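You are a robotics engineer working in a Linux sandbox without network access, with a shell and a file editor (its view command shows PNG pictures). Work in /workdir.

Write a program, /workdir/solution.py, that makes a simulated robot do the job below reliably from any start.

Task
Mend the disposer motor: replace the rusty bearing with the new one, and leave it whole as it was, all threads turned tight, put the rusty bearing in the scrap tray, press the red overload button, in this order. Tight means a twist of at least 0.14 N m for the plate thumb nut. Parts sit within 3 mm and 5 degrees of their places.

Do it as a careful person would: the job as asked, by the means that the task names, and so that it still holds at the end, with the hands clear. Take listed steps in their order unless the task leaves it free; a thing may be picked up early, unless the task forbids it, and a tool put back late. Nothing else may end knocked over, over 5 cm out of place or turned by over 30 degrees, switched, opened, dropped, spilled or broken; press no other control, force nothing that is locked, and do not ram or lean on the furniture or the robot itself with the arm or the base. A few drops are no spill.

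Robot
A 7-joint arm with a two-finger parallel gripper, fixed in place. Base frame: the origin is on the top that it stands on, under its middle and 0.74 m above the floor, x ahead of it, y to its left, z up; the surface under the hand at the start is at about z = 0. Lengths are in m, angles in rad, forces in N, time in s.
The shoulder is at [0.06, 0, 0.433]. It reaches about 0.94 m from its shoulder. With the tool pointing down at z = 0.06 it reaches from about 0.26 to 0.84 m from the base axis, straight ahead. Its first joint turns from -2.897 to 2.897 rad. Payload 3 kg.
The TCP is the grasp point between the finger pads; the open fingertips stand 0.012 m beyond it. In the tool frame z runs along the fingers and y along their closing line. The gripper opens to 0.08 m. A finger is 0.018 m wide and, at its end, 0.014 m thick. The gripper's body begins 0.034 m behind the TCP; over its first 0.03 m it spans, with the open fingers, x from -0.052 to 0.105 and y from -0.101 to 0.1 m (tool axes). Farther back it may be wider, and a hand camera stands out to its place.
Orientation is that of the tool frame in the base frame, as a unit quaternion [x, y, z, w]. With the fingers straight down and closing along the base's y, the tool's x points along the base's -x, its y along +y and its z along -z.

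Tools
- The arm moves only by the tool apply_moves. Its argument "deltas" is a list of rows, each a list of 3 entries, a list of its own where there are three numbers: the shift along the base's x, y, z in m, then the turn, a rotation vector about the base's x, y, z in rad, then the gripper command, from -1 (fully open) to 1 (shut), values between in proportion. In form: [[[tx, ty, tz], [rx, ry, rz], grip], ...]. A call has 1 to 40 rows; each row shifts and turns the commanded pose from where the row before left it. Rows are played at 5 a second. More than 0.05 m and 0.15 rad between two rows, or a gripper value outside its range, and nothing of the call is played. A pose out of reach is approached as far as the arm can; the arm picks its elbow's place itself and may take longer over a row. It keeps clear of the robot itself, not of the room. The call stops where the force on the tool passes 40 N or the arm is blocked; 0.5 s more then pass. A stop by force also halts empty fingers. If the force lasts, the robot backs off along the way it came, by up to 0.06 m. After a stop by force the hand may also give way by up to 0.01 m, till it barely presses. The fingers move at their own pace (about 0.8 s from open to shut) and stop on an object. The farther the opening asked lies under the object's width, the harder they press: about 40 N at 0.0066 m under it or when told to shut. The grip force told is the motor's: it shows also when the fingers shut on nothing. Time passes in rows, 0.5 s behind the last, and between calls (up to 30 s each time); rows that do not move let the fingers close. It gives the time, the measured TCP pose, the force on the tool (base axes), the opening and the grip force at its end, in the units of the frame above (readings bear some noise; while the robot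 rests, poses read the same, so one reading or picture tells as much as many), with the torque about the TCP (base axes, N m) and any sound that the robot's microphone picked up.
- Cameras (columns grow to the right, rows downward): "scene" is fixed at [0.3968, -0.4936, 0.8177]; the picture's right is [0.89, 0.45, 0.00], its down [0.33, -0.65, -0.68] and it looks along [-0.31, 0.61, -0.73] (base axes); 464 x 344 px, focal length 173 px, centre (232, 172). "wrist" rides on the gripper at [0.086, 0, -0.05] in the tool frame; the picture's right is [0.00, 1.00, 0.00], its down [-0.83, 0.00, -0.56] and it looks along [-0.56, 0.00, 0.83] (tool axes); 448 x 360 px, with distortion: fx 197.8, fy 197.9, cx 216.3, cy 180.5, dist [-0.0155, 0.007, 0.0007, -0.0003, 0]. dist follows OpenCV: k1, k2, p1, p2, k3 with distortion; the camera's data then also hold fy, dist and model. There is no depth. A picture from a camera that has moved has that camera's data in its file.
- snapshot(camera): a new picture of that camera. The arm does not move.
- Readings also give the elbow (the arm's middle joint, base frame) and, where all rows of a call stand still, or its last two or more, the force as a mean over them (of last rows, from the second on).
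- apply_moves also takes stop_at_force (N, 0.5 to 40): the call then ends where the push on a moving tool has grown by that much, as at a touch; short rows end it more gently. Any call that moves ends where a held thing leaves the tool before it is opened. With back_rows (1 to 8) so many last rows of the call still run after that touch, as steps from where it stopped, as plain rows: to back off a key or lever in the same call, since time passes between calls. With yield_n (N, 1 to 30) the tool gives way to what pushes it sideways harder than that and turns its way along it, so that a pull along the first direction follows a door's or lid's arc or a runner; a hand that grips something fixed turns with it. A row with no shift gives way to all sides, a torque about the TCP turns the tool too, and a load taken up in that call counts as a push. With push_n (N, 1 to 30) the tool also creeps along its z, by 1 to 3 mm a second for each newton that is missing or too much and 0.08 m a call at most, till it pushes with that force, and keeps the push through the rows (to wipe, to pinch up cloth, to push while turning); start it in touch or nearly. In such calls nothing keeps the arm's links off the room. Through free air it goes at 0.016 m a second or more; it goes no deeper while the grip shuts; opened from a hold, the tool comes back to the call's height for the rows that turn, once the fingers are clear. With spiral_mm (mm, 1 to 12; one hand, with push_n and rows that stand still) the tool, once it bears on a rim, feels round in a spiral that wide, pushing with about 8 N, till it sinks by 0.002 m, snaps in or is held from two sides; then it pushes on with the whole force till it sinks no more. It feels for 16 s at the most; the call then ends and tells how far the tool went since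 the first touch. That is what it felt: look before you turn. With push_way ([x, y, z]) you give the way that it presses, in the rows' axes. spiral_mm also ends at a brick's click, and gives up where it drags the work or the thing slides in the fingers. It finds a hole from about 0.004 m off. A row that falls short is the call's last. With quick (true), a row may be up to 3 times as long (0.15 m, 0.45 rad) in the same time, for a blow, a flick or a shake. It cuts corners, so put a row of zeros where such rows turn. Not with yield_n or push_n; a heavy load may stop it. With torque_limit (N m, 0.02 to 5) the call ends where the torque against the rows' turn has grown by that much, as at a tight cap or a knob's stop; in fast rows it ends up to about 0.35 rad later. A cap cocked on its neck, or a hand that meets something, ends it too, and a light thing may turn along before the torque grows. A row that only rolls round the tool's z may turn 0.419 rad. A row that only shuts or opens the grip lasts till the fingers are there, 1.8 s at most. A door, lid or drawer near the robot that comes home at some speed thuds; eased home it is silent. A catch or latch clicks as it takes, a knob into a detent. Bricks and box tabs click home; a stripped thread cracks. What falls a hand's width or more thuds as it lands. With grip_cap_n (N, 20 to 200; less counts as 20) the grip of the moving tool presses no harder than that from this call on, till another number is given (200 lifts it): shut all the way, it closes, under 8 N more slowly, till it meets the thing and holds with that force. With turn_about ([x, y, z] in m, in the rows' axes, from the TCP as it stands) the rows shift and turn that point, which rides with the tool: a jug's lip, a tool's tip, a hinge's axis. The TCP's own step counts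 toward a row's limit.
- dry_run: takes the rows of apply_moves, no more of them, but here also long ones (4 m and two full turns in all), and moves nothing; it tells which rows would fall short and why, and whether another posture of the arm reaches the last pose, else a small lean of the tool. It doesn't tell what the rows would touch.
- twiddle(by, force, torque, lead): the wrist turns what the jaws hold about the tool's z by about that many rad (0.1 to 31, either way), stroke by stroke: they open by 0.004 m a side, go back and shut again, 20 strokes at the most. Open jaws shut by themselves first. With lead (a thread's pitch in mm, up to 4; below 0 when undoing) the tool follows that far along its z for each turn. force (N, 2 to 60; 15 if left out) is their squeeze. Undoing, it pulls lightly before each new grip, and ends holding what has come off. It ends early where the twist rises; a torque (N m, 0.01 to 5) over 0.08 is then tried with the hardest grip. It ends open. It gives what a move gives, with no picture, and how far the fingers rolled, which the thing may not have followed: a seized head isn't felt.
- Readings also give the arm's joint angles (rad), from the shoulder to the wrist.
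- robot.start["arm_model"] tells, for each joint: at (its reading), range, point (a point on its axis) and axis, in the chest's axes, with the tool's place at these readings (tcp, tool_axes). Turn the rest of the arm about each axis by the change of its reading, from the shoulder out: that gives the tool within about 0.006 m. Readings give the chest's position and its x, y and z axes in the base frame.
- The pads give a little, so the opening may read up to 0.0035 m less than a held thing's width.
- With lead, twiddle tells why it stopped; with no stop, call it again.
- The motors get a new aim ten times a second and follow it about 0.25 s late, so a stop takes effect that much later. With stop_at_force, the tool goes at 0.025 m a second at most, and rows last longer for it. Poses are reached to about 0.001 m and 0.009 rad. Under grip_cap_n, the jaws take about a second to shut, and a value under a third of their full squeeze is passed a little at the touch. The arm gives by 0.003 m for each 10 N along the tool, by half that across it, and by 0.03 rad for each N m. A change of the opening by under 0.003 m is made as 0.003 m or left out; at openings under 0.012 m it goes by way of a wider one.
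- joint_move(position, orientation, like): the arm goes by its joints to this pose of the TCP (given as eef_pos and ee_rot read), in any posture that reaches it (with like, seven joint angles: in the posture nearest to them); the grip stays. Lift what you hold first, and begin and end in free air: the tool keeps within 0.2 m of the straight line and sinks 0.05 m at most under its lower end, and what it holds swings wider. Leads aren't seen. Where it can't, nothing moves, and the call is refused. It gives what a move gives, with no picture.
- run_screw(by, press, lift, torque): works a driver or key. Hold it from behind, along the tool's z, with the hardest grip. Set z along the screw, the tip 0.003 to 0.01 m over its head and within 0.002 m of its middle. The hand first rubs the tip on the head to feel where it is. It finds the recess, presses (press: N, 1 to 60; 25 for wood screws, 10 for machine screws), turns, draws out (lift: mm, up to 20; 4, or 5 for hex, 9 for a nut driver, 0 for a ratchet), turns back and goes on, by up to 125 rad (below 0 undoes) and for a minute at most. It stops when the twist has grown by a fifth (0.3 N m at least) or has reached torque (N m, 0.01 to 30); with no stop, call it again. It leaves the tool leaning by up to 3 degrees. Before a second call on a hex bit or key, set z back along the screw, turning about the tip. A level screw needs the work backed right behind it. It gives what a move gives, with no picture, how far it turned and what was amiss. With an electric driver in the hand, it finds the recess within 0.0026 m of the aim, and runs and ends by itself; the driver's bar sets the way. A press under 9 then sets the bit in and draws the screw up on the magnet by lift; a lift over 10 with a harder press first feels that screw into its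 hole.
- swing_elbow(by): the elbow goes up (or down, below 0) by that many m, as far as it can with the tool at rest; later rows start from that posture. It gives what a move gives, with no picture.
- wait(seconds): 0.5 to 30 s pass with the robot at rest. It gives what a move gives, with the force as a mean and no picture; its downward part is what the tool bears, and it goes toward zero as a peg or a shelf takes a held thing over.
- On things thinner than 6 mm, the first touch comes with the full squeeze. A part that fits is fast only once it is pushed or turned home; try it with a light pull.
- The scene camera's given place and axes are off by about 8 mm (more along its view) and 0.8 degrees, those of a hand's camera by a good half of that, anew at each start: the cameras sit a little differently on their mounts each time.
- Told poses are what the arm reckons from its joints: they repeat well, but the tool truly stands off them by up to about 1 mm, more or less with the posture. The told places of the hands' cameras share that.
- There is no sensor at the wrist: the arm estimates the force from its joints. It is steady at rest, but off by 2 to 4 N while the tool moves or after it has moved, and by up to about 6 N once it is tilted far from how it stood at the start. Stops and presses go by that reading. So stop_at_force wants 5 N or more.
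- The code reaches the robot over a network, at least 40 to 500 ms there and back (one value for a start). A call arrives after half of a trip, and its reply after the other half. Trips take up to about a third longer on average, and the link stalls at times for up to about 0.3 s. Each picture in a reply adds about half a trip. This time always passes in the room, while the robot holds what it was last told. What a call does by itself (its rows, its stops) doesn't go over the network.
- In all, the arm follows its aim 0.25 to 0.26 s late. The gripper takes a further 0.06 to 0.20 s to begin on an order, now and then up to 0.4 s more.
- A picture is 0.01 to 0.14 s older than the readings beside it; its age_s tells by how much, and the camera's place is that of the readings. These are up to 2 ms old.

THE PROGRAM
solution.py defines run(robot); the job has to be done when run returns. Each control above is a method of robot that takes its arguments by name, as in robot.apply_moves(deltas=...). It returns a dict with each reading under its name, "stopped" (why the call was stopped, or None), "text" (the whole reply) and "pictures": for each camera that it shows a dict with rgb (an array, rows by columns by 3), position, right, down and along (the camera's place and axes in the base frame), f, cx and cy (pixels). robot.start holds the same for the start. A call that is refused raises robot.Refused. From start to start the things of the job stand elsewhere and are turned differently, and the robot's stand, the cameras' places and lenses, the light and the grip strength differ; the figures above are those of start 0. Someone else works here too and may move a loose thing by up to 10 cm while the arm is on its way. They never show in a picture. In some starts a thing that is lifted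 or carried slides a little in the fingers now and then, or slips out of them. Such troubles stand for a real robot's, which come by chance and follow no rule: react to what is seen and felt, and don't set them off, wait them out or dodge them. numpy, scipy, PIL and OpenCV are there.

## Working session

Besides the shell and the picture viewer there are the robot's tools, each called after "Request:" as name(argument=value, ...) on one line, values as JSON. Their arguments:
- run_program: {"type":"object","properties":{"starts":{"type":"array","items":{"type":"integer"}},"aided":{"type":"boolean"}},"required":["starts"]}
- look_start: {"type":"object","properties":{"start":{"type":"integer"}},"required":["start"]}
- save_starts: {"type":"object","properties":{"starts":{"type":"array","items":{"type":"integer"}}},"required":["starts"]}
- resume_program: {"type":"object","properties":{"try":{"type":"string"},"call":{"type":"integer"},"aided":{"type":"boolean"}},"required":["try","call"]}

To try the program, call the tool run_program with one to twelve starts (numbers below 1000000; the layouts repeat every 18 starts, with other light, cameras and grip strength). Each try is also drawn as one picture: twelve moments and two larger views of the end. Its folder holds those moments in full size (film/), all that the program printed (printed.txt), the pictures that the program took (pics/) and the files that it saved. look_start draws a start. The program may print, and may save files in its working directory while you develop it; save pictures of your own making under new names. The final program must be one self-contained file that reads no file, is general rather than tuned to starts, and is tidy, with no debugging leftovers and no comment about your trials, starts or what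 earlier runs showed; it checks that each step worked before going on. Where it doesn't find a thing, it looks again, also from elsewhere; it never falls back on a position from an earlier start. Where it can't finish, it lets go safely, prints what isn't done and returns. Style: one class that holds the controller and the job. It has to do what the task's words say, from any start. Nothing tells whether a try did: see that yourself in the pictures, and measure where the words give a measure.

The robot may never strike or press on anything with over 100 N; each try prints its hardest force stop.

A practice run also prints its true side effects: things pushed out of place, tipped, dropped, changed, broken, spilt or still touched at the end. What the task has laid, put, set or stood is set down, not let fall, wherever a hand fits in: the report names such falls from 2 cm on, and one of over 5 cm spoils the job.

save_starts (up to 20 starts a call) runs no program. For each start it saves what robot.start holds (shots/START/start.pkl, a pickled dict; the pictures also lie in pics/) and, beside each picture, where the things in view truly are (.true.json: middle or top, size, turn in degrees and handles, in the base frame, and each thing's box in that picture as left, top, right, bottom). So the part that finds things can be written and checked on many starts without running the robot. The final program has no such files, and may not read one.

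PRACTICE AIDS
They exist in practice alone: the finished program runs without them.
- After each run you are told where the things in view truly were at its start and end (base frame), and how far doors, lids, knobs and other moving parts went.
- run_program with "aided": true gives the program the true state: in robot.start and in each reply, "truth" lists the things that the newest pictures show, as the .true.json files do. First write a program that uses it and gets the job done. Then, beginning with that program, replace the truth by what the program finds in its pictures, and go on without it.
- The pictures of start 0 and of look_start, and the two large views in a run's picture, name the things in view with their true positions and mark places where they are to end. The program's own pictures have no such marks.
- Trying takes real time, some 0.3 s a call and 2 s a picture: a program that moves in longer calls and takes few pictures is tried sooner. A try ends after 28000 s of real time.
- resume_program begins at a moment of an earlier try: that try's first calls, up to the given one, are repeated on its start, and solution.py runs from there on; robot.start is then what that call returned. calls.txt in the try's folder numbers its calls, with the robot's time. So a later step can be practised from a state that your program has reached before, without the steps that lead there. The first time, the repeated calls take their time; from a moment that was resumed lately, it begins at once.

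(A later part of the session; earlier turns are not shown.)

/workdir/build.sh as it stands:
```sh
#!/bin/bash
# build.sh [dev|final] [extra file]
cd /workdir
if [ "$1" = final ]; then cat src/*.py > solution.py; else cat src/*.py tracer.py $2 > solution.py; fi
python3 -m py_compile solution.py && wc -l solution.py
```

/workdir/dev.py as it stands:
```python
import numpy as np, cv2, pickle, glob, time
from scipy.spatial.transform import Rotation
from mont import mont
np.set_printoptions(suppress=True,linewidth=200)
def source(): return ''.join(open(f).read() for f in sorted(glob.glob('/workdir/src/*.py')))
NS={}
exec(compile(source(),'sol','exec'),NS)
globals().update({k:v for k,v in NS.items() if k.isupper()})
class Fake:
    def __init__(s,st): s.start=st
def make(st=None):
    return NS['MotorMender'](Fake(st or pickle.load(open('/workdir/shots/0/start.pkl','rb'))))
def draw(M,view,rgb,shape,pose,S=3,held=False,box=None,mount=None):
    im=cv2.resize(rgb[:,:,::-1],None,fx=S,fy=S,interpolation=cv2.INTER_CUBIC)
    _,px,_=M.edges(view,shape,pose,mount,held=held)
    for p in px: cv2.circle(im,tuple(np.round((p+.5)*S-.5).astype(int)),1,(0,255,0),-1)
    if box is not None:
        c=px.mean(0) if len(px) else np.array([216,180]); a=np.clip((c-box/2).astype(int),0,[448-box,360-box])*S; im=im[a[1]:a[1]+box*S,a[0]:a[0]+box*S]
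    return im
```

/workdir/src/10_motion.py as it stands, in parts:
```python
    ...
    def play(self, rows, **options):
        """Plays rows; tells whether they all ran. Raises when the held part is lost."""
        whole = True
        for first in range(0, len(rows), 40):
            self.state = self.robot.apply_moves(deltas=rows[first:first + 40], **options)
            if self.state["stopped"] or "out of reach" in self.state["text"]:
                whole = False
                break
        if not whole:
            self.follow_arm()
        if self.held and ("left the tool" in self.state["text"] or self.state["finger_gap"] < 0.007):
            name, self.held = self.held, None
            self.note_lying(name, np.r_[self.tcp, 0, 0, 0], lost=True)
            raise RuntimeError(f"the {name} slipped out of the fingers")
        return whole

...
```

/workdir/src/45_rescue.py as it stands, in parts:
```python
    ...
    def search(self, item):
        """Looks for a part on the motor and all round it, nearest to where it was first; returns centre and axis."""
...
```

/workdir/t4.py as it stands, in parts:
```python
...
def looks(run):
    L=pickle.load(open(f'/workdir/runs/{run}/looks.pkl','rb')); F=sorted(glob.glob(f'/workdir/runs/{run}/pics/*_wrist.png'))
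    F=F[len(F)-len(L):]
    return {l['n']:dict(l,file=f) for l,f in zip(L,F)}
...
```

```bash
cd /workdir && cat src/45_rescue.py src/50_job.py
```

```text
    # ------------------------------------------------------------------ getting a lost part back

    def search(self, item):
        """Looks for a part on the motor and all round it, nearest to where it was first; returns centre and axis."""
        name, last, middle = item["name"], item["pose"][:2], self.motor[:2]
        up = np.array([0, 0, PARTS[name]["height"] / 2])
        bearing, angle = np.arctan2(*(last - middle)[::-1]), self.polar(middle)[1]
        places = [middle] + [middle + 0.19 * self.heading(bearing + k * np.pi / 3) for k in range(6)]
        places += [last] * int(np.linalg.norm(last - middle) > 0.24)
        self.jaws(0.08)
        found = []
        for place in sorted(places, key=lambda place: np.linalg.norm(place - last)):
            height = TRANSIT if place is middle else 0.25
            views = [self.look_down(place + 0.05 * self.heading(angle + k * np.pi / 1.5), height) for k in (1, 0, 2)]
            votes, pose = self.agreed_sighting(views, name, place, 0.25)
            if votes > 0.8 and self.lies_free(dict(item, pose=pose)):
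                found.append((votes / 2.4, np.r_[pose[:2], 0] + up, self.unit(up)))
            if not found or found[-1][0] < SURE:
                found.append(self.locate(views, item, place, 0.17))
            if found[-1][0] >= SURE:
                break
        score, centre, axis = max(found, key=lambda result: result[0])
        if score < 0.6 * SURE:
            raise RuntimeError(f"the {name} was not found")
        item["pose"] = np.r_[centre - up, 0, 0, 0]
        return centre, axis

    def rescue_grips(self, item, centre, axis):
        """Ways to get the fingers round a part that lies askew: their merit, fingertip place, yaw and gap."""
        radius, half = PARTS[item["name"]]["width"] / 2, PARTS[item["name"]]["height"] / 2
        finger = np.stack(np.meshgrid(np.linspace(-1, 1, 7) * FINGER_HALF_WIDTH,
                                      np.linspace(0, FINGER_THICKNESS, 6)), -1).reshape(-1, 2)
        palm = np.stack(np.meshgrid(np.linspace(-0.022, 0.022, 9), np.linspace(-0.1, 0.1, 41)), -1).reshape(-1, 2)
        for yaw in self.wrist_yaws(centre):
            frame = np.array([self.heading(yaw), self.heading(yaw + np.pi / 2)])
            facing = abs(frame[1] @ axis[:2])
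            span = 2 * (radius * np.sqrt(1 - facing ** 2) + half * facing)
            highest = centre[2] + (0.6 * radius if facing > 0.9 else half * axis[2] * (facing < 0.4))
            doubt = (0.012 * facing * np.sqrt(1 - facing ** 2) + 0.001 * facing
                     + 0.004 * sum(abs(np.sin(yaw - other)) < 0.4 for other in self.missed_yaws(item)))
            for shift in (0, -0.003, 0.003, -0.006, 0.006):
                place = centre[:2] + shift * frame[0]
                lowest = centre[2] - 0.006
                if centre[2] > 0.1:
                    lowest = max(lowest, self.relief(place + palm @ frame, 0).max() - 0.045)
                for spare in (0.006, 0.009, SPARE_GAP):
                    fingers = finger + (0, (span + spare) / 2)
                    tip = max(lowest, self.relief(place + np.vstack([fingers, -fingers]) @ frame, 0).max() + 0.001)
                    merit = min(highest - tip, 0.006) + 0.2 * spare - 0.3 * abs(shift) - doubt
                    yield merit, np.r_[place, tip], yaw, span + spare

    def plate_ways(self, centre, axis):
        """Ways to the boss of the plate as it leans on something, the roomiest first."""
        plate = PARTS["plate"]
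        tilt, azimuth = np.arccos(axis[2]), np.arctan2(axis[1], axis[0])
        grip = centre + (plate["grasp"] - plate["height"] / 2 + 0.001) * axis
        stances = [np.r_[grip, self.easy_yaw(centre, [azimuth + turn]), lean]
                   for turn, lean in ((0, tilt), (np.pi, -tilt))]
        return [(stance + np.r_[0.055 * axis, 0, 0], stance, plate["width"] + SPARE_GAP)
                for stance in sorted(stances, key=lambda stance: -self.clearance(stance, 0))
                if self.clearance(stance, 0) > -0.003]

    def rescue_ways(self, item, centre, axis):
        """The best few unlike ways to a part that lies askew: where to start, where to grip, and the gap."""
        if item["name"] == "plate" and axis[2] < np.cos(0.3):
            return self.plate_ways(centre, axis)
        over_motor = centre[2] > 0.1
        grips = list(self.rescue_grips(item, centre, axis))
        leans = (0.0,) if over_motor else LEANS + STEEP_LEANS
        lift = (0, 0, PARTS[item["name"]]["grasp"] - FINGERTIP)
        ways = []
        for (merit, tip, yaw, gap), lean in sorted(((grip, lean) for grip in grips for lean in leans),
                                                   key=lambda pair: 0.003 * abs(pair[1]) - pair[0][0]):
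            if merit < -0.012 or len(ways) > 11:
                break
            if all(abs(yaw - way[1][3]) > 0.25 or lean != way[1][4] for way in ways):
                stance = self.grasping(item["name"], tip - lift, yaw, lean)
                start = stance - np.r_[self.attitude(yaw, lean).apply([0, 0, 0.045]), 0, 0]
                start[2] = max(start[2], (TRANSIT - 0.01) * over_motor)
                if over_motor or self.clearance(stance, 0) > 0.003 and self.clearance(start) > MARGIN:
                    ways.append((start, stance, gap))
        return ways

    def rescue(self, item, centre, axis):
        """Takes up a part that lies askew or in a tight place."""
        ways = self.rescue_ways(item, centre, axis)
        self.jaws(PARTS[item["name"]]["width"] + SPARE_GAP)
        reached = self.go_down([way[0] for way in ways], 0, stop_at_force=15)
        start, stance, gap = next(way for way in ways if way[0] is reached)
        self.jaws(gap)
        self.settle()
        self.glide(stance, step=0.003, stop_at_force=8)
        self.jaws(0)
        width = self.state["finger_gap"]
        if width < 0.007 or not self.glide(start, step=0.004, stop_at_force=15):
            self.jaws(min(gap, width + 0.02))
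            self.go(start)
            raise RuntimeError(f"the {item['name']} could not be lifted")
        self.lying = [other for other in self.lying if other is not item]
        self.held, self.askew = item["name"], self.tool.inv().apply(axis)
        self.rise()

    def lay_flat(self):
        """Lets a rescued part down onto the bench, leaning so that it comes to lie on its face."""
        name = self.held
        lean = max(np.linspace(-0.4, 0.7, 12),
                   key=lambda lean: abs(self.attitude(0, lean).apply(self.askew)[2]) - 0.01 * abs(lean))
        height = 0.03 + PARTS[name]["circles"][0][3] * np.hypot(*self.attitude(0, lean).apply(self.askew)[:2])
        self.glide(np.r_[self.aim[:4], lean])
        self.go_down((stance for spot in self.free_spots(name) for stance in self.roomiest(
            name, [np.r_[spot, height, yaw, lean] for yaw in self.wrist_yaws(spot)])), 0.01)
        self.touch(0.0)
        self.jaws(self.state["finger_gap"] + SPARE_GAP)
        self.note_lying(name, np.r_[self.tcp, 0, 0, 0], lost=True)
        self.rise()

    def lies_free(self, item):
        """Whether a part lies on the bench, clear of the motor and the other parts, and was not missed there."""
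        place, radius = item["pose"][:3], PARTS[item["name"]]["circles"][0][3]
        crowded = any(np.linalg.norm((other - place)[:2]) < radius + PARTS[name]["circles"][0][3] + 0.004
                      for name, other in self.known_parts())
        return (place[2] < 0.009 and np.linalg.norm((self.motor[:3] - place)[:2]) > 0.15 + 0.4 * radius
                and not crowded and not self.missed_yaws(item))

    def recover(self):
        """Brings the hand up, and sees to it that a lost part lies flat on the bench at a known place."""
        if self.gap == 0 and not self.held:
            self.jaws(self.state["finger_gap"] + SPARE_GAP)
        self.rise()
        self.straighten()
        for _ in range(5):
            if self.held and self.askew is not None:
                self.lay_flat()
            item = next((item for item in self.lying if item["lost"]), None)
            if not item:
                return
            centre, axis = self.search(item)
            if axis[2] > np.cos(0.35) and self.lies_free(item):
                item["pose"][2], item["lost"] = 0.0, False
            else:
                self.try_for(item, self.rescue, centre, axis)
        raise RuntimeError("a part does not come to lie flat")

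    # ------------------------------------------------------------------ the job

    def seat_yaw(self, seat):
        """The hand's yaw at a seat: square to the plate's boss, or with the fingers clear of the posts."""
        if seat == "plate":
            turns = np.array([self.aim[3] - self.held_pose()[3]] if self.held else [0, np.pi])
        elif "stud" in seat:
            turns = np.array([np.pi * (seat == "near stud"), np.pi / 2, -np.pi / 2])
        else:
            turns = np.arctan2(BUTTON[1], BUTTON[0]) + np.array([0, np.pi])
        return self.easy_yaw(self.seat(seat), self.motor[3] + turns)

    def go_over(self, seat):
        """Goes over a seat and measures the motor's place from there; returns the view."""
        for _ in range(3):
            self.travel([*self.seat(seat)[:2], TRANSIT, self.seat_yaw(seat), 0])
            view = self.look()
            if self.held == "plate" or self.check_motor(view):
                return view
        raise RuntimeError("the motor's place could not be measured")

    def seated(self, seat, name):
        """Whether the part is seen on its seat, level and at the right height."""
        view = self.go_over(seat)
        pose = np.r_[self.seat(seat), self.motor[3], 0, 0]
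        fitted, _, share = self.fit([view], PARTS[name], pose, [0.0005, 0.0005, 0.002, 0.03 * (seat == "plate"), 0, 0])
        return share > (0.25 if name == "collar" else 0.42) and np.linalg.norm(fitted[:3] - pose[:3]) < 0.002

    def doubt(self, seat):
        """After a failed grip at a seat: takes the part for lost unless it is seen there."""
        name = self.fitted[seat]
        self.jaws(PARTS[name]["width"] + SPARE_GAP)
        self.rise()
        if not self.seated(seat, name):
            del self.fitted[seat]
            self.note_lying(name, np.r_[self.seat(seat), 0, 0, 0], lost=True)
        raise RuntimeError(f"the {name} was not gripped on its seat")

    def stroke(self, seat, direction, height):
        """Winds the open hand back, grips the nut at this height and turns it; returns the turn."""
        start, end = STROKE[::direction]
        self.jaws(NUT["width"] + 0.008)
        self.roll(start)
        self.go(self.at_height(height))
        self.jaws(0)
        if not self.gripping(self.fitted[seat]):
            self.doubt(seat)
        if direction > 0:
            self.go(self.at_height(height - THREAD_PITCH))
        return self.roll(end)

    def unscrew(self, seat):
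        """Turns the nut between the fingers until a light pull lifts it; ends holding it."""
        bottom, risen = self.aim[2], 0.0
        while risen < 2 * THREAD_RUN:
            risen += self.stroke(seat, -1, bottom + min(risen, THREAD_RUN)) / (2 * np.pi) * THREAD_PITCH
            if risen > THREAD_RUN + THREAD_PITCH and not self.touch(self.aim[2] + 0.008, 8, 0.001):
                return
        raise RuntimeError("a thumb nut did not come off")

    def tighten(self, seat):
        """Runs the nut between the fingers down, until it is twice found to bear the tightening twist."""
        bottom = self.seat(seat)[2] + NUT["grasp"]
        left, proofs = THREAD_RUN, 0
        while left > -THREAD_RUN:
            left -= self.stroke(seat, 1, bottom + max(left, THREAD_PITCH)) / (2 * np.pi) * THREAD_PITCH
            if left < 0:
                self.jaws(NUT["width"] + 0.008)
                self.roll(np.mean(STROKE) - 0.7)
                self.state = self.robot.twiddle(by=1.4, force=25, torque=TIGHT_TORQUE)
                proofs += "torque asked" in (self.state["stopped"] or "")
                place, self.gap = self.aim[:3], self.state["finger_gap"]
                self.follow_arm()
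                self.go(np.r_[place, self.aim[3], 0])
                if proofs == 2:
                    return
        raise RuntimeError("a thumb nut did not get tight")

    def take_off(self, seat):
        """Takes the part off a seat and lays it aside."""
        if seat in self.fitted:
            name = self.fitted[seat]
            self.jaws(PARTS[name]["width"] + SPARE_GAP)
            self.go_over(seat)
            pose = np.r_[self.seat(seat), self.motor[3], 0, 0]
            stance = self.grasping(name, pose, self.seat_yaw(seat))
            self.go(np.r_[stance[:2], POST_TOP + FINGERTIP + 0.01, stance[3:]])
            self.settle()
            if self.touch(stance[2], 8) and self.tcp[2] > stance[2] + 0.003:
                self.doubt(seat)
            self.settle()
            if "stud" in seat:
                self.unscrew(seat)
                pose[:3] = self.tcp - (0, 0, PARTS[name]["grasp"])
            self.jaws(0)
            if not self.gripping(name):
                self.doubt(seat)
            self.note_hold(name, pose)
            del self.fitted[seat]
            if not self.glide(self.at_height(POST_TOP + FINGERTIP + 0.012), step=0.005, stop_at_force=20):
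                self.fitted[seat] = name
                self.jaws(PARTS[name]["width"] + SPARE_GAP)
                raise RuntimeError(f"the {name} sticks")
            self.go(self.at_height(TRANSIT))
        if self.held:
            self.lay_aside()

    def thread_on(self, seat):
        """Lowers the held part over its post; where it catches, tries a little aside and then feels round."""
        run, force = (THREAD_RUN, 6) if "stud" in seat else (0.0, 10)
        bottom, over = self.seat(seat)[2], self.aim
        for k, spiral in enumerate((0, 0, 0, 0, 0, 2, 4, 4), 1):
            self.touch(self.aim[2] - self.held_pose()[2] + bottom - 0.005, force)
            if self.held_pose()[2] > POST_TOP - 0.003 and not spiral:
                aside = 0.0005 * np.sqrt(k) * self.heading(2.4 * k)
                self.go(self.at_height(over[2]), over + np.r_[aside, 0, 0, 0])
            elif self.held_pose()[2] > bottom + run + 0.003:
                self.play(self.still(3), push_n=force, spiral_mm=max(spiral, 2))
                self.follow_arm()
            if self.held_pose()[2] < bottom + run + 0.003:
                return
        raise RuntimeError(f"the {self.held} did not go down onto its seat")

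    def put_on(self, seat, name):
        """Fetches a part and seats it; a nut is also turned tight."""
        if seat in self.fitted:
            self.take_off(seat)
        if self.held:
            self.lay_aside()
        if name == "plate":
            self.go_over(seat)
        self.pick(name)
        if abs(self.carrying(self.tcp, 0)[4]) > 0.1:
            self.lay_aside()
            self.pick(name)
        self.check_hold(self.go_over(seat))
        self.go(self.carrying(np.r_[self.seat(seat)[:2], POST_TOP + 0.008], self.seat_yaw(seat)))
        view = self.look()
        if name != "plate" and not self.check_motor(view):
            raise RuntimeError("the motor has moved")
        self.check_hold(view)
        self.go(self.carrying(np.r_[self.seat(seat)[:2], POST_TOP + 0.005], self.seat_yaw(seat)))
        self.settle(0.0002)
        self.thread_on(seat)
        self.fitted[seat] = name
        if "stud" in seat:
            self.tighten(seat)
        self.jaws(PARTS[name]["width"] + SPARE_GAP)
        self.go(self.at_height(TRANSIT))
        if not self.seated(seat, name):
            raise RuntimeError(f"the {name} is not seen on its seat")

    def go_over_tray(self):
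        """Goes over the scrap tray and measures its place, looking round for it if it is gone."""
        outward = self.heading(self.polar(self.motor)[1])
        last = self.tray["middle"] if self.tray else self.motor[:2] + 0.24 * outward
        sideways = 0.12 * outward[::-1] * (1, -1)
        for place, height in ((last, TRANSIT), (last, 0.33), (last + sideways, 0.33), (last - sideways, 0.33)):
            radius, angle = self.polar(place)
            self.travel([*SHOULDER + min(radius, 0.7) * self.heading(angle), height, angle, 0])
            tray = self.find_tray(self.look(), place, 0.3)
            if tray:
                self.tray = tray
                return
        raise RuntimeError("the scrap tray was not found")

    def scrap(self):
        """Sets the rusty bearing down in the scrap tray."""
        if not self.held:
            self.pick("rusty bearing")
        self.go_over_tray()
        outward = self.heading(self.polar(self.tray["middle"])[1])
        self.set_down([np.r_[self.tray["middle"] + shift * outward, TRAY_FLOOR] for shift in (0, -0.02, 0.02)])
        self.go_over_tray()
        if np.linalg.norm(self.lying[-1]["pose"][:2] - self.tray["middle"]) > 0.04:
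            raise RuntimeError("the rusty bearing is not in the scrap tray")

    def press_button(self):
        """Presses the overload button home with the end of one finger, until it clicks."""
        self.go_over("plate")
        self.jaws(0)
        button = self.placed(self.motor, BUTTON)
        place = button[:2] + FINGER_THICKNESS / 2 * self.heading(self.aim[3] + np.pi / 2)
        self.go(np.r_[place, button[2] + FINGERTIP + 0.004, self.aim[3:]])
        self.settle()
        self.touch(button[2] + FINGERTIP - BUTTON_TRAVEL - 0.002, 15, 0.001)
        clicked = "click" in self.state["text"]
        self.go(self.at_height(TRANSIT))
        if not clicked:
            raise RuntimeError("the button did not click")

    def steps(self):
        yield "find the motor and the trays", self.survey
        for seat in ("near stud", "far stud", "plate", "collar", "bearing"):
            yield f"take off the {self.fitted[seat]}", lambda seat=seat: self.take_off(seat)
        for seat, name in (("bearing", "new bearing"), ("collar", "collar"), ("plate", "plate"),
                           ("near stud", "near nut"), ("far stud", "far nut")):
            yield f"fit the {name}", lambda seat=seat, name=name: self.put_on(seat, name)
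        yield "put the rusty bearing in the scrap tray", self.scrap
        yield "press the overload button", self.press_button

    def attempt(self, step):
        """Does a step, starting it over after a mishap; returns the last trouble if it never works."""
        trouble = None
        for _ in range(8):
            try:
                self.recover()
                step()
                return None
            except (RuntimeError, self.robot.Refused) as error:
                trouble = error
        return trouble

    def withdraw(self):
        """Lays down whatever is still held and takes the hand away."""
        if self.held:
            self.lay_aside()
        self.jaws(0.08)
        self.go(self.at_height(0.33))

    def mend(self):
        steps = list(self.steps())
        for done, (_, step) in enumerate(steps):
            trouble = self.attempt(step)
            if trouble:
                print(f"Stopped because {trouble}. Not done:", "; ".join(label for label, _ in steps[done:]))
                break
        else:
            print("The motor is mended, the rusty bearing is scrapped and the button is pressed.")
        self.lying = [item for item in self.lying if not item["lost"]]
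        self.attempt(self.withdraw)


def run(robot):
    MotorMender(robot).mend()
```

```bash
cd /workdir && cat tracer.py && cat e7.py && cat ed.py && cat t4.py && cat t14.py && cat t25.py && cat ev.sh && nproc
```

```text
# ---- development tracer
import pickle as _pk, traceback as _tb
_LOG = open("log.txt", "w"); _LOOKS = []; _DEPTH = [0]; _N = [0]; _TRUTH = [None]
def _fmt(v):
        if "lab" in v: return "view%d" % v.get("n", -1)
        if "circles" in v: return "shape"
        return "{" + ",".join(f"{k}:{_fmt(x)}" for k, x in v.items()) + "}"
    if isinstance(v, np.ndarray): return "[" + " ".join("%.4f" % x for x in v.ravel()[:9]) + "]"
    if isinstance(v, (list, tuple)): return "(" + ",".join(_fmt(x) for x in v[:6]) + ")"
    if isinstance(v, (float, np.floating)): return "%.4g" % v
    return str(v)[:160]
def _say(*a): print(" " * _DEPTH[0] + " ".join(map(str, a)), file=_LOG, flush=True)
class _Robot:
    def __init__(s, r, m): s._r = r; s._m = m; s.start = r.start; s.Refused = r.Refused
    def __getattr__(s, name):
        def call(**k):
            r = getattr(s._r, name)(**k); _N[0] += 1
            if name == "snapshot":
                M = s._m[0]
                _LOOKS.append(dict(n=_N[0], state={a: b for a, b in M.state.items() if a not in ("pictures", "truth")}, mount=M.mount.copy(), motor=None if M.motor is None else M.motor.copy(), held=M.held, hold=M.hold, fitted=dict(M.fitted), lying=[dict(i, misses=list(i["misses"])) for i in M.lying], truth=r.get("truth")))
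                tr = [(t["name"][-14:], t.get("centre"), t.get("yaw")) + ((t["tilt"],) if t.get("tilt") else ()) for t in r.get("truth") or [] if not any(w in t["name"] for w in ("leaflet", "shirt"))]
                _say(f"#{_N[0]} snap", *tr)
            elif name == "dry_run":
                _say(f"#{_N[0]} dry", r["text"][:110].replace("\n", " "))
            else:
                opt = {a: b for a, b in k.items() if a != "deltas"}
                txt = [l for l in r["text"].split("\n") if l.strip() and not l.startswith(("chest", "elbow", "joint", "clock", "eef_pos", "ee_rot", "force:", "torque:", "finger_gap", "gripper_force", "mean force", "stops so"))]
                _say(f"#{_N[0]} {name[:5]} t={r['clock']:.0f} n={len(k.get('deltas', []))} {opt or ''} p={_fmt(np.array(r['eef_pos']))} f={np.round(r['force'], 1).tolist()} tz={r['torque'][2]:.2f} gap={r['finger_gap']} j={np.round(r['joint angles'], 1).tolist()}".replace(", ", ","), *txt)
            return r
        return call
def _wrap(name, both):
    f = getattr(MotorMender, name)
    def g(self, *a, **k):
        if both: _say(">", name, *[_fmt(x) for x in a if not hasattr(x, "__next__")])
        _DEPTH[0] += both
        try: r = f(self, *a, **k)
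        except Exception as e:
            _say("!!", name, repr(e)); raise
        finally: _DEPTH[0] -= both
        if name == "look": r["n"] = _N[0]
        elif name == "fit":
            if _DEPTH[0] < 50: _say("fit", _fmt(a[0]), "d=", np.round((r[0] - a[2]) * 1000, 1).tolist(), "%.2f" % r[2])
        elif name == "check_hold": _say("< check_hold", r, np.round(self.hold[0] * 1000, 1), np.round(self.hold[1][:2, 2], 3))
        elif r is not None: _say("<", name, _fmt(r))
        return r
    setattr(MotorMender, name, g)
_sight = MotorMender.sightings
def _quiet(self, *a, **k):
    _DEPTH[0] += 50
    try: r = _sight(self, *a, **k)
    finally: _DEPTH[0] -= 50
    _say("sightings", _fmt(a[0]), _fmt(r)); return r
MotorMender.sightings = _quiet
for _n in "survey calibrate take_off put_on close_on set_down search thread_on scrap press_button seated unscrew take_up rescue lay_flat doubt tighten".split():
    if hasattr(MotorMender, _n): _wrap(_n, 1)
for _n in "look fit check_hold go_down locate agreed_sighting".split(): _wrap(_n, 0)
def run(robot):
    box = []
    M = MotorMender(_Robot(robot, box)); box.append(M)
    try: (globals().get("experiment") or MotorMender.mend)(M)
    except Exception as e:
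        _say(_tb.format_exc()); print("EXC", repr(e)[:150])
    _say("mount", _fmt(M.mount))
    _pk.dump(_LOOKS, open("looks.pkl", "wb"))
def experiment(M):
    """The parts taken off and put on without threading; practice drops at random points of the carries."""
    rng=np.random.default_rng(int(abs(M.state['eef_pos'][0])*1e5)+SEED)
    play=M.play; armed=[None]; limit=[10**6]
    class Enough(Exception): pass
    def dropping(rows,**o):
        if len(_LOOKS)>limit[0]: raise Enough()
        if M.held and armed[0] is not None and not o and M.askew is None:
            P=M.tcp+np.cumsum([r[0] for r in rows],0); r=np.linalg.norm(P[:,:2]-M.motor[:2],axis=1)
            ok=np.where((P[:,2]>.2)&(np.linalg.norm(P[:,:2]-M.tcp[:2],axis=1)>.004)&(r>armed[0][0])&(r<armed[0][1]))[0]
            if len(ok):
                k=rng.choice(ok); name=M.held; armed[0]=None
                play(rows[:k+1]); M.follow_arm()
                M.robot.apply_moves(deltas=[[[0,0,0],[0,0,0],-1]]*4)
                _say('R drop',name,round(r[k],3))
                return play(M.still(6))
        return play(rows,**o)
    M.play=dropping
    M.attempt(M.survey)
    def do(label,f):
        armed[0]=ZONES[label][rng.integers(len(ZONES[label]))] if label in ZONES else None
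        limit[0]=len(_LOOKS)+55
        t=M.attempt(f); _say('R step',label,t)
        if t: print(label,t)
        return t
    for s in ('near stud','far stud','plate','collar','bearing'):
        if do('off '+s,lambda:M.take_off(s)): return
    for s,n in (('bearing','new bearing'),('collar','collar'),('plate','plate')):
        if do('on '+s,lambda:M.put_on(s,n)): return
    print('all well')
SEED=2
IN,RIM=(.015,.075),(.075,.11)
ZONES={'off far stud':[RIM],'off collar':[IN,IN,RIM],'off bearing':[IN,IN,RIM],'on collar':[IN],'on plate':[(.06,.14)]}
def sub(f,*pairs):
    s=open(f).read()
    for a,b in pairs:
        assert s.count(a)==1,(f,a,s.count(a))
        s=s.replace(a,b)
    open(f,'w').write(s)
def method(f,name,new):
    """replace a whole method (up to the next def/decorator/section line at class level)"""
    import re
    s=open(f).read()
    m=re.search(r'(    @\w+\n)?    def %s\('%name,s); assert m,(f,name)
    n=re.search(r'\n(    def |    @|    # ---|def )',s[m.end():])
    end=m.end()+n.start()+1 if n else len(s)
    s=s[:m.start()]+(new.strip('\n')+'\n\n' if new.strip() else '')+('\n' if n and n.group(1)=='def ' else '')+s[end:]
    open(f,'w').write(s)
from dev import *
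import json,sys
def looks(run):
    L=pickle.load(open(f'/workdir/runs/{run}/looks.pkl','rb')); F=sorted(glob.glob(f'/workdir/runs/{run}/pics/*_wrist.png'))
    F=F[len(F)-len(L):]
    return {l['n']:dict(l,file=f) for l,f in zip(L,F)}
def restore(l,M=None):
    M=M or make(); M.state=l['state']; M.follow_arm(); M.mount=l['mount'].copy(); M.motor=l['motor']; M.held=l['held']; M.hold=l['hold']; M.fitted=dict(l['fitted']); M.lying=l['lying']; M.calibrated=True
    j=json.load(open(l['file'][:-3]+'json')); j['rgb']=cv2.imread(l['file'])[:,:,::-1].copy()
    v=M.develop(j,l['state']['finger_gap']); v['tool']=M.tool.as_matrix()
    return M,v,j['rgb']
if __name__=='__main__':
  for run in ('011_start2','011_start3','011_start10','011_start17'):
    L=looks(run); ns=[n for n in L if not L[n]['mount'].any()]
    M,v,_=restore(L[ns[0]]); M.calibrated=False; sh=M.motor_shape()
    p=M.sightings(v,sh,M.motor,.15)[0][1]; o=[]
    for n in ns[3:8]:
        M,v,_=restore(L[n]); M.calibrated=False; M.mount[2]+=p[2]
        s=M.sightings(v,sh,M.motor,.13,count=2); o.append((round(s[0][0],2),round(s[0][1][2]*1000,1),round(s[0][1][3],3)) if s else None)
    print(run,p.round(4),o)
from t4 import *
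import re,os
os.environ['OMP_NUM_THREADS']='1'
from multiprocessing import Pool
KEY={'nut':'nut','collar':'collar','rusty bearing':'rusty','new bearing':'new','plate':'end plate'}
def cases(run,per):
    out=[];snaps=[];k=0;ns=0
    for l in open(f'runs/{run}/log.txt'):
        m=re.search(r'> search \{name:([a-z ]+),',l)
        if 'R drop' in l or 'R step' in l: ns=0
        if m: name=m.group(1);k=0;ns+=1
        m=re.search(r'#(\d+) snap',l)
        if m: snaps.append(int(m.group(1)))
        if '< locate' in l:
            k+=1
            if k<=per and ns<=1: out.append((run,name,snaps[-3:]))
    return out
def one(c):
    run,name,ns=c; L=looks(run); V=[restore(L[n]) for n in ns]; M=V[0][0]; views=[v[1] for v in V]
    if not M.lying or 'lost' not in M.lying[0]: return ''
    item=next((i for i in M.lying if i['lost']),None) or M.lying[0]; item['lost']=True
    place=np.mean([M.camera(v)[0][:2] for v in views],0)
    sc,c1,a1=M.locate(views,item,place,.17)
    T=[t for n in ns for t in L[n]['truth'] if KEY[name] in t['name'] and not any(np.linalg.norm((p-t['centre'])[:2])<.005 for nm,p in M.known_parts() if nm==name)]
    if not T: return f'{name[:6]:6} F {sc:.2f} absent z{c1[2]:.3f} {run[9:]}:{ns[0]}'
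    t=min(T,key=lambda t:np.linalg.norm(c1-t['centre'])); e=(c1-t['centre'])*1000; tt=t.get('tilt') or 0; tt=min(tt,180-tt)
    ok=np.linalg.norm(e[:2])<5 and abs(e[2])<6 and abs(tt-np.degrees(np.arccos(a1[2])))<25
    return f'{name[:6]:6} {"T" if ok else "F"} {sc:.2f} e{e.round().astype(int).tolist()} tilt {np.degrees(np.arccos(a1[2])):.0f}/{tt:.0f} z{c1[2]:.3f} r{np.linalg.norm(t["centre"][:2]-M.motor[:2]):.2f} {run[9:]}:{ns[0]}'
if __name__=='__main__':
    C=[c for r in sorted(glob.glob(f'runs/{sys.argv[1]}_*')) for c in cases(r[5:],3) if len(sys.argv)<3 or c[1][:2] in sys.argv[2]]
    R=sorted(Pool(2).map(one,C,1))
    for n in sorted({r[:6] for r in R}): print(n,'true:',' '.join(r[9:13] for r in R if r.startswith(n+' T')))
    print('\n'.join(r for r in R if ' F ' in r or 'tilt' in r and int(re.search(r'/(\d+)',r).group(1))>30))
from t4 import *
import re
for run in sys.argv[2:]:
    T=open(f'runs/{run}/log.txt').read(); L=looks(run)
    for d in re.finditer('R drop (%s)'%sys.argv[1],T):
        name=d.group(1); U=T[d.start():]; 
        for m in list(re.finditer(r'> rescue .*\} \[([^]]*)\] \[([^]]*)\]',U))[:1]:
            n=int(re.findall(r'#(\d+) snap',U[:m.start()])[0]); M,v,_=restore(L[n]); R=M.turn(M.motor); o=np.r_[M.motor[:2],0]
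            t=next((t for k in sorted(L) if n<=k<n+8 for t in L[k]['truth'] if name[-6:] in t['name']),None)
            c=np.array(m.group(1).split(),float); a=np.array(m.group(2).split(),float)
            loc=lambda p:'r%.1f az%.0f z%.1f'%(np.hypot(*(p-o)[:2])*1e3,np.degrees(np.arctan2(*(p-o)[1::-1])),p[2]*1e3)
            print(run,name,'true',t and (loc(np.array(t['centre'])),t.get('tilt')),'est',loc(c),'axis az%.0f z%.2f'%(np.degrees(np.arctan2(a[1],a[0])),a[2]))
            for l in U[m.end():].split('\n')[1:16]:
                if '!!' in l or 'lay_flat' in l: print('   ',l.strip()[:60]); break
                if 'go_down' in l: print('    yaw %.0f'%np.degrees(float(l.split()[-2])),end='')
                if "'stop_at_force': 8" in l or ' n=4 ' in l or ('go_down' not in l and "'stop_at_force': 15" in l): print(' |',loc(np.array(re.search(r'p=\[([^]]*)',l).group(1).split(),float)-(0,0,.012)),re.search(r'gap=\S*',l).group(0),'STOP'*('stopped' in l),end='')
#!/bin/bash
# ev.sh run : the recovery events
grep -E "R drop|< locate|< agreed|> rescue|!! (take_off|put_on|rescue|search|scrap|press|survey|lay_flat)|> lay_flat|> doubt|Traceback|Error:|passed its limit" /workdir/runs/$1/log.txt | grep -v "slipped out" | grep -v "agreed_sighting (0," | sed -E -e 's/^ *//' -e 's/> rescue.*/RESC/' -e 's/.*passed its limit at ([0-9]+).*/FORCE\1/' -e 's/< agreed_sighting \(([0-9.]{1,4}).*/A\1/' -e 's/< locate \(([0-9.]{4})[0-9]*,\[([-0-9.]+) ([-0-9.]+) ([-0-9.]{5})[0-9]*\],\[[-0-9.]+ [-0-9.]+ ([0-9.]{4})[0-9]*\]\)/L\1,z\4,a\5/' -e 's/RuntimeError//' -e 's/> lay_flat/LAY/' -e 's/R drop/\n  drop/' | tr '\n' ' ' | sed 's/   drop/\n drop/g' | cut -c1-${2:-400}; echo
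2
```

```bash
cd /workdir && python3 t25.py "collar|rusty bearing" $(ls -d runs/026_* | sed 's#runs/##') 2>&1 | cut -c1-260
```

```text
026_start0 collar true ('r27.6 az-16 z125.0', 90) est r27.9 az-16 z125.8 axis az-19 z0.03
 | r28.0 az-15 z193.0 gap=0.0396     yaw 160 | r28.7 az-15 z132.6 gap=0.0396  | r30.4 az-14 z137.1 gap=0.0     !! rescue RuntimeError('the collar could not be lifted')
026_start1 collar true ('r30.5 az-102 z126.0', 131) est r29.6 az-103 z126.2 axis az-111 z0.60
 | r23.8 az-102 z193.1 gap=0.0395     yaw 74 | r23.0 az-103 z132.3 gap=0.0395  | r23.5 az-98 z137.7 gap=0.0     !! rescue RuntimeError('the collar could not be lifted')
026_start10 collar true ('r29.1 az-110 z118.0', 180) est r29.5 az-109 z119.7 axis az-154 z1.00
 | r29.4 az-111 z193.7 gap=0.0399     yaw 80 | r29.5 az-108 z132.5 gap=0.0399  | r29.6 az-108 z132.4 gap=0.0     !! rescue RuntimeError('the collar could not be lifted')
026_start11 collar true ('r33.5 az-71 z125.0', 90) est r33.4 az-70 z126.6 axis az114 z0.02
 | r32.6 az-71 z193.5 gap=0.0397     yaw 115 | r32.9 az-70 z132.2 gap=0.0397  | r32.3 az-70 z137.2 gap=0.0     !! rescue RuntimeError('the collar could not be lifted')
026_start12 collar true ('r230.9 az-85 z6.0', 0) est r228.2 az-85 z14.2 axis az-65 z0.98
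 | r227.2 az-85 z52.7 gap=0.0399     yaw 115 | r228.3 az-85 z8.1 gap=0.0399  | r228.2 az-85 z8.2 gap=0.0245  | r227.7 az-85 z53.5 gap=0.0245     > lay_flat
026_start12 rusty bearing true ('r297.3 az-167 z10.0', 0) est r98.6 az-95 z23.0 axis az-43 z1.00
 | r125.6 az-93 z57.1 gap=0.0486     yaw 92 | r99.7 az-94 z21.4 gap=0.0486  | r99.7 az-94 z21.4 gap=0.0339  | r127.3 az-93 z57.5 gap=0.0339     > lay_flat
026_start12 collar true ('r69.8 az-60 z125.0', 90) est r72.1 az-60 z124.7 axis az-62 z0.26
 | r72.0 az-60 z192.3 gap=0.0399     yaw 29 | r71.8 az-60 z131.5 gap=0.0318  | r73.5 az-60 z131.9 gap=0.0161  | r72.8 az-61 z132.9 gap=0.0157 STOP    !! rescue RuntimeError('the collar could not be lifted')
026_start14 collar true ('r28.6 az-67 z126.0', 121) est r28.6 az-68 z126.8 axis az-66 z0.50
 | r28.6 az-66 z192.9 gap=0.0395     yaw 115 | r28.6 az-67 z132.8 gap=0.0395  | r28.7 az-67 z137.3 gap=0.0     !! rescue RuntimeError('the collar could not be lifted')
026_start15 collar true ('r77.6 az-51 z156.0', 0) est r78.6 az-51 z155.1 axis az136 z1.00
 | r77.8 az-51 z196.0 gap=0.0398     yaw -45 | r78.9 az-51 z150.9 gap=0.0398  | r78.9 az-51 z150.9 gap=0.0247  | r78.7 az-51 z196.8 gap=0.0247     > lay_flat
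026_start15 rusty bearing true ('r265.3 az178 z10.0', 0) est r106.3 az101 z34.6 axis az-51 z0.21
 | r134.5 az108 z67.1 gap=0.0486     yaw -51 | r110.3 az102 z32.6 gap=0.0486  | r110.3 az102 z32.6 gap=0.0     !! rescue RuntimeError('the rusty bearing could not be lifte
026_start3 collar true ('r63.3 az-17 z125.0', 90) est r65.7 az-18 z124.5 axis az-30 z0.18
 | r65.4 az-18 z192.7 gap=0.0395     yaw 69 | r65.9 az-18 z131.6 gap=0.0315  | r70.1 az-19 z132.2 gap=0.0152  | r66.7 az-22 z135.3 gap=0.0148 STOP    !! rescue RuntimeError('the collar could not be lifted')
026_start4 collar true ('r31.2 az15 z118.0', 180) est r29.2 az14 z120.2 axis az29 z1.00
 | r30.0 az14 z192.8 gap=0.04     yaw 29 | r29.2 az14 z132.2 gap=0.04  | r28.9 az16 z132.3 gap=0.0     !! rescue RuntimeError('the collar could not be lifted')
026_start5 collar true ('r24.1 az-69 z125.0', 90) est r91.4 az-56 z28.2 axis az38 z0.17
 | r126.1 az-55 z61.2 gap=0.0399     yaw 126 | r97.9 az-56 z25.8 gap=0.03  | r97.9 az-56 z25.9 gap=0.0     !! rescue RuntimeError('the collar could not be lifted')
026_start7 collar true ('r29.3 az-52 z118.0', 180) est r28.8 az-53 z119.0 axis az48 z1.00
 | r29.5 az-54 z193.7 gap=0.0399     yaw 103 | r28.6 az-53 z132.7 gap=0.0399  | r28.6 az-53 z132.6 gap=0.0     !! rescue RuntimeError('the collar could not be lifted')
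026_start8 collar true ('r33.2 az-90 z125.0', 48) est r34.2 az-90 z127.2 axis az93 z0.61
 | r31.2 az-89 z193.1 gap=0.0398     yaw 92 | r30.9 az-90 z131.8 gap=0.0398  | r30.9 az-90 z131.9 gap=0.0     !! rescue RuntimeError('the collar could not be lifted')
```

```bash
cd /workdir && for r in $(ls -d runs/026_* | sed 's#runs/##'); do echo "== $r"; ./ev.sh $r 330; done
```

```text
== 026_start0
A1.00 
 drop far nut 0.081 L0.11,z0.160,a0.57 A1.16 L0.70,z0.018,a0.95 RESC !! rescue ('the far nut could not be lifted') A0.88 L0.56,z0.016,a0.99 RESC LAY A2.67 
 drop collar 0.024 L0.57,z0.125,a0.03 RESC !! rescue ('the collar could not be lifted') L0.47,z0.125,a0.02 A0.34 L0.42,z0.028,a0.07 A0.51 L0.51,z0.026,a0.23 RESC !! rescue ('the collar could not be lifted') A0.37 L0.43,z0.011,a0.19 L0.44,z0.126,a0.03 A0.35 L0.51,z0.029,a0.26 RESC !! rescue ('the collar could not be lifted') L0.4

== 026_start1
A0.88 
 drop far nut 0.076 L0.76,z0.161,a0.99 RESC LAY A2.65 
 drop collar 0.043 L0.50,z0.126,a0.60 RESC !! rescue ('the collar could not be lifted') L0.43,z0.126,a0.67 L0.56,z0.125,a0.67 RESC !! rescue ('the collar could not be lifted') L0.34,z0.125,a0.62 L0.49,z0.135,a0.70 A0.24 L0.50,z0.017,a0.88 RESC !! rescue ('the collar could not be lifted') L0.45,z0.027,a0.20 A0.20 L0.47,z0.028,a0.

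== 026_start10
A1.65 
 drop far nut 0.105 A2.21 L0.73,z0.025,a0.96 RESC LAY A2.64 
 drop collar 0.017 L0.73,z0.119,a0.99 RESC !! rescue ('the collar could not be lifted') L0.59,z0.118,a0.99 RESC !! rescue ('the collar could not be lifted') L0.48,z0.118,a0.99 L0.49,z0.031,a0.11 A0.18 L0.42,z0.027,a0.04 A0.20 L0.48,z0.018,a0.96 A0.39 L0.41,z0.030,a0.29 A0.24 L0.44,z0.032,a0.20 A0.30 L0.34,z0.030,a0.32 RESC !! re

== 026_start11
A2.59 
 drop far nut 0.096 A2.66 
 drop collar 0.036 L0.56,z0.126,a0.01 RESC !! rescue ('the collar could not be lifted') L0.46,z0.125,a0.01 L0.52,z0.028,a0.20 RESC !! rescue ('the collar could not be lifted') L0.47,z0.124,a0.02 A0.21 L0.45,z0.029,a0.26 A0.17 L0.54,z0.038,a0.17 RESC !! rescue ('the collar could not be lifted') L0.46,z0.125,a0.00 A0.17 L0.44,z0.0

== 026_start12
A1.94 
 drop far nut 0.086 L0.10,z0.174,a0.99 A0.84 L0.73,z0.017,a0.98 RESC !! rescue ('the far nut could not be lifted') A0.80 L0.60,z0.017,a0.99 RESC !! rescue ('the far nut could not be lifted') A0.39 L0.49,z0.016,a0.99 A0.43 L0.25,z0.013,a0.17 A1.20 L0.19,z0.023,a0.97 L0.11,z0.153,a0.55 A0.40 L0.34,z0.013,a0.21 A0.53 L0.21,z0.024,a
 drop collar 0.093 A1.94 L0.16,z0.124,a0.18 A2.89 L0.78,z0.014,a0.98 RESC LAY A2.90 
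 drop rusty bearing 0.099 A1.31 L0.54,z0.023,a0.99 RESC LAY A2.62 
 drop collar 0.071 L0.54,z0.124,a0.26 RESC !! rescue ('the collar could not be lifted') L0.45,z0.125,a0.26 A0.66 L0.50,z0.029,a0.35 RESC !! rescue ('the collar could not be lifted') L0.45,z0.124,a0.26 A0.81 L0.48,z0.027,a0.26 A0.45 L0.35,z0.031,a0.07 A0.14 L0.53,z0.044,a0.00 RESC !! rescue ('the collar could not be lifted') L0.4

== 026_start14
A0.82 
 drop far nut 0.089 A0.33 L0.20,z0.011,a0.06 A1.38 
 drop collar 0.04 L0.52,z0.126,a0.49 RESC !! rescue ('the collar could not be lifted') L0.48,z0.125,a0.01 L0.44,z0.026,a0.18 L0.46,z0.017,a0.95 A0.38 L0.46,z0.029,a0.04 A0.72 L0.44,z0.029,a0.07 A0.31 L0.48,z0.028,a0.31 A0.29 L0.43,z0.030,a0.35 RESC !! rescue ('the arm was stopped on its way: out of reach') L0.47,z0.124,a0.00 A0.

== 026_start15
A1.60 
 drop far nut 0.102 A2.29 L0.79,z0.017,a0.93 RESC !! rescue ('the far nut could not be lifted') A2.39 L0.85,z0.006,a0.99 RESC LAY A2.56 
 drop collar 0.079 L0.79,z0.155,a1.00 RESC LAY A2.84 
 drop rusty bearing 0.036 L0.44,z0.129,a0.02 L0.47,z0.034,a0.20 A0.42 L0.44,z0.032,a0.09 L0.37,z0.031,a0.15 A0.21 L0.40,z0.037,a0.23 L0.35,z0.145,a0.03 A0.48 L0.44,z0.032,a0.07 RESC !! rescue ('the rusty bearing could not be lifted') A0.44 L0.47,z0.031,a0.17 L0.43,z0.129,a0.01 L0.42,z0.033,a0.01 A0.20 L0.54,z0.034,a0.18 RESC !! 

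== 026_start3
A2.92 
 drop far nut 0.075 L0.70,z0.160,a0.99 RESC LAY A2.76 
 drop collar 0.066 L0.52,z0.124,a0.18 RESC !! rescue ('the collar could not be lifted') L0.31,z0.132,a0.08 A0.21 L0.50,z0.017,a0.97 RESC !! rescue ('the collar could not be lifted') L0.46,z0.029,a0.11 L0.46,z0.027,a0.22 A0.40 L0.37,z0.029,a0.07 L0.30,z0.131,a0.05 A0.35 L0.44,z0.015,a0.10 A0.20 L0.40,z0.017,a0.90 A0.13 L0.46,z0.0

== 026_start4
A2.21 
 drop far nut 0.079 L0.78,z0.160,a0.99 RESC LAY A2.76 
 drop collar 0.041 L0.64,z0.120,a0.99 RESC !! rescue ('the collar could not be lifted') L0.47,z0.117,a0.99 A0.58 L0.44,z0.029,a0.02 A0.38 L0.50,z0.131,a0.85 RESC !! rescue ('the collar could not be lifted') L0.50,z0.121,a0.99 RESC !! rescue ('the collar could not be lifted') L0.39,z0.121,a0.99 A0.37 L0.42,z0.031,a0.02 A0.39 L0.5

== 026_start5
A2.85 
 drop far nut 0.084 A0.98 L0.33,z0.013,a0.94 A2.66 
 drop collar 0.028 L0.47,z0.126,a0.05 L0.92,z0.028,a0.16 RESC !! rescue ('the collar could not be lifted') L0.49,z0.126,a0.04 L0.55,z0.125,a0.01 RESC FORCE40 !! rescue ('the collar could not be lifted') L0.43,z0.125,a0.02 A0.21 L0.54,z0.029,a0.11 RESC !! rescue ('the hand finds no way down to the place') L0.42,z0.125,a0.04 A0.34

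== 026_start7
A2.45 
 drop far nut 0.084 A0.26 L0.09,z0.164,a0.22 A2.70 L0.81,z0.006,a0.99 RESC LAY A2.57 
 drop collar 0.02 A0.30 L0.68,z0.119,a0.99 RESC !! rescue ('the collar could not be lifted') A0.26 L0.54,z0.118,a0.99 RESC !! rescue ('the collar could not be lifted') A0.28 L0.43,z0.118,a1.00 L0.46,z0.018,a0.99 A0.41 L0.58,z0.130,a0.87 RESC !! rescue ('the collar could not be lifted') A0.27 L0.42,z0.118,a0.99 A0.38 L0.51,z0.017

== 026_start8
A1.69 
 drop far nut 0.096 A0.80 L0.75,z0.026,a0.94 RESC LAY A2.72 
 drop collar 0.048 L0.53,z0.127,a0.60 RESC !! rescue ('the collar could not be lifted') L0.59,z0.118,a0.99 RESC !! rescue ('the collar could not be lifted') L0.49,z0.117,a0.99 A0.18 L0.52,z0.029,a0.17 RESC !! rescue ('the collar could not be lifted') L0.44,z0.116,a0.99 A0.18 L0.45,z0.026,a0.16 L0.46,z0.017,a0.95 L0.37,z0.138,a0.
```

```bash
cd /workdir && ls runs | sed 's/_start.*//' | uniq -c | tr '\n' ' ' && cat > t26.py <<'E'
from t4 import *
import re
for d in sorted(glob.glob('runs/0*')):
    try: T=open(d+'/log.txt').read()
    except: continue
    if 'R drop' in T or 'R step' in T: continue
    for m in re.finditer(r'left the tool',T):
        line=T[T.rfind('\n',0,m.start()):T.find('\n',m.end())]
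        p=np.array(re.search(r'p=\[([^]]*)',line).group(1).split(),float)
        nm=re.search(r"the ([a-z ]+) slipped",T[m.end():m.end()+600])
        try:
            L=pickle.load(open(d+'/looks.pkl','rb')); mo=L[-1]['motor']
        except: mo=np.zeros(6)
        st=re.findall(r'> (take_off|put_on|scrap)([^\n]*)',T[:m.start()])[-1:]
        print(d[5:],nm and nm.group(1),st,'r=%.3f z=%.3f'%(np.linalg.norm(p[:2]-mo[:2]),p[2]))
E
python3 t26.py
```

```text
      1 002       1 003       1 004       1 005       1 006       1 007       1 008       1 009      12 010       4 011       8 012       1 013       1 014       1 015       7 016       3 017      12 018      10 019       2 020       8 021       2 022       8 023      12 024       6 025      12 026 011_start2 nut [('take_off', ' near stud')] r=0.188 z=0.216
012_start13 nut [('take_off', ' near stud')] r=0.213 z=0.054
017_start16 nut [('take_off', ' near stud')] r=0.209 z=0.214
018_start13 nut [('take_off', ' far stud')] r=0.190 z=0.216
018_start13 new bearing [('put_on', ' bearing new bearing')] r=0.279 z=0.216
018_start16 nut [('take_off', ' far stud')] r=0.216 z=0.080
018_start16 collar [('take_off', ' collar')] r=0.079 z=0.216
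019_start9 nut [('take_off', ' near stud')] r=0.087 z=0.215
024_start39 nut [('take_off', ' near stud')] r=0.212 z=0.125
024_start39 plate [('put_on', ' plate plate')] r=0.210 z=0.117
024_start46 nut [('take_off', ' near stud')] r=0.212 z=0.215
024_start52 collar [('put_on', ' collar collar')] r=0.264 z=0.167
024_start53 nut [('take_off', ' near stud')] r=0.069 z=0.216
024_start53 rusty bearing [('take_off', ' bearing')] r=0.000 z=0.171
024_start53 nut [('put_on', ' near stud nut')] r=0.217 z=0.093
025_start46 None [('take_off', ' near stud')] r=0.069 z=0.215
025_start47 None [('take_off', ' near stud')] r=0.069 z=0.190
```

```bash
cd /workdir && cat dev.py && sed -i 's/name:(\[a-z \]+)/name:([a-z ]+)/; s/^KEY={/KEY={"near nut":"nut","far nut":"nut",/' t14.py && ./build.sh final && (time python3 t14.py 026 > /tmp/base026.txt 2>&1); head -c 3500 /tmp/base026.txt
```

```text
import numpy as np, cv2, pickle, glob, time
from scipy.spatial.transform import Rotation
from mont import mont
np.set_printoptions(suppress=True,linewidth=200)
def source(): return ''.join(open(f).read() for f in sorted(glob.glob('/workdir/src/*.py')))
NS={}
exec(compile(source(),'sol','exec'),NS)
globals().update({k:v for k,v in NS.items() if k.isupper()})
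class Fake:
    def __init__(s,st): s.start=st
def make(st=None):
    return NS['MotorMender'](Fake(st or pickle.load(open('/workdir/shots/0/start.pkl','rb'))))
def draw(M,view,rgb,shape,pose,S=3,held=False,box=None,mount=None):
    im=cv2.resize(rgb[:,:,::-1],None,fx=S,fy=S,interpolation=cv2.INTER_CUBIC)
    _,px,_=M.edges(view,shape,pose,mount,held=held)
    for p in px: cv2.circle(im,tuple(np.round((p+.5)*S-.5).astype(int)),1,(0,255,0),-1)
    if box is not None:
        c=px.mean(0) if len(px) else np.array([216,180]); a=np.clip((c-box/2).astype(int),0,[448-box,360-box])*S; im=im[a[1]:a[1]+box*S,a[0]:a[0]+box*S]
    return im
1570 solution.py
collar true: 0.47 0.50 0.52 0.53 0.54 0.55 0.57 0.57 0.57 0.64 0.68 0.74 0.80
far nu true: 0.21 0.70 0.74 0.75 0.76 0.78 0.81
rusty  true: 0.44 0.55
collar F 0.16 e[1, 152, 118] tilt 81/0 z0.124 r0.23 12:331
collar F 0.78 e[1, 3, 9] tilt 8/0 z0.015 r0.23 12:337
collar T 0.47 e[0, 0, 2] tilt 87/90 z0.127 r0.02 5:227
collar T 0.50 e[0, 1, 0] tilt 53/49 z0.126 r0.03 1:248
collar T 0.52 e[2, -1, 0] tilt 79/90 z0.125 r0.06 3:258
collar T 0.53 e[0, -1, 0] tilt 60/59 z0.126 r0.03 14:234
collar T 0.54 e[0, -1, 2] tilt 52/48 z0.127 r0.03 8:260
collar T 0.55 e[2, -2, 0] tilt 75/90 z0.125 r0.07 12:531
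collar T 0.57 e[-1, 0, 0] tilt 88/90 z0.125 r0.02 5:233
collar T 0.57 e[0, 0, 1] tilt 88/90 z0.126 r0.03 0:279
collar T 0.57 e[0, 0, 1] tilt 89/90 z0.126 r0.03 11:224
far nu F 0.09 e[62, 151, 157] tilt 77/0 z0.163 r0.11 7:187
far nu F 0.10 e[-36, 137, 156] tilt 55/0 z0.162 r0.22 12:178
far nu F 0.12 e[-48, 125, 157] tilt 55/0 z0.163 r0.21 0:181
far nu F 0.33 e[-4, 3, 9] tilt 12/0 z0.015 r0.18 5:179
far nu F 0.70 e[1, 1, 12] tilt 4/0 z0.018 r0.21 0:187
far nu F 0.74 e[1, 1, 12] tilt 17/0 z0.018 r0.22 12:184
far nu F 0.80 e[2, 1, 12] tilt 17/0 z0.018 r0.22 15:184
far nu T 0.21 e[-1, 1, 2] tilt 86/90 z0.012 r0.16 14:182
rusty  F 0.44 e[9, 103, -97] tilt 85/90 z0.033 r0.02 15:333
rusty  F 0.48 e[-3, 94, -94] tilt 77/90 z0.036 r0.02 15:327
rusty  T 0.44 e[0, 0, -1] tilt 89/90 z0.129 r0.02 15:321
real	1m27.630s
user	2m45.174s
sys	0m3.442s
```

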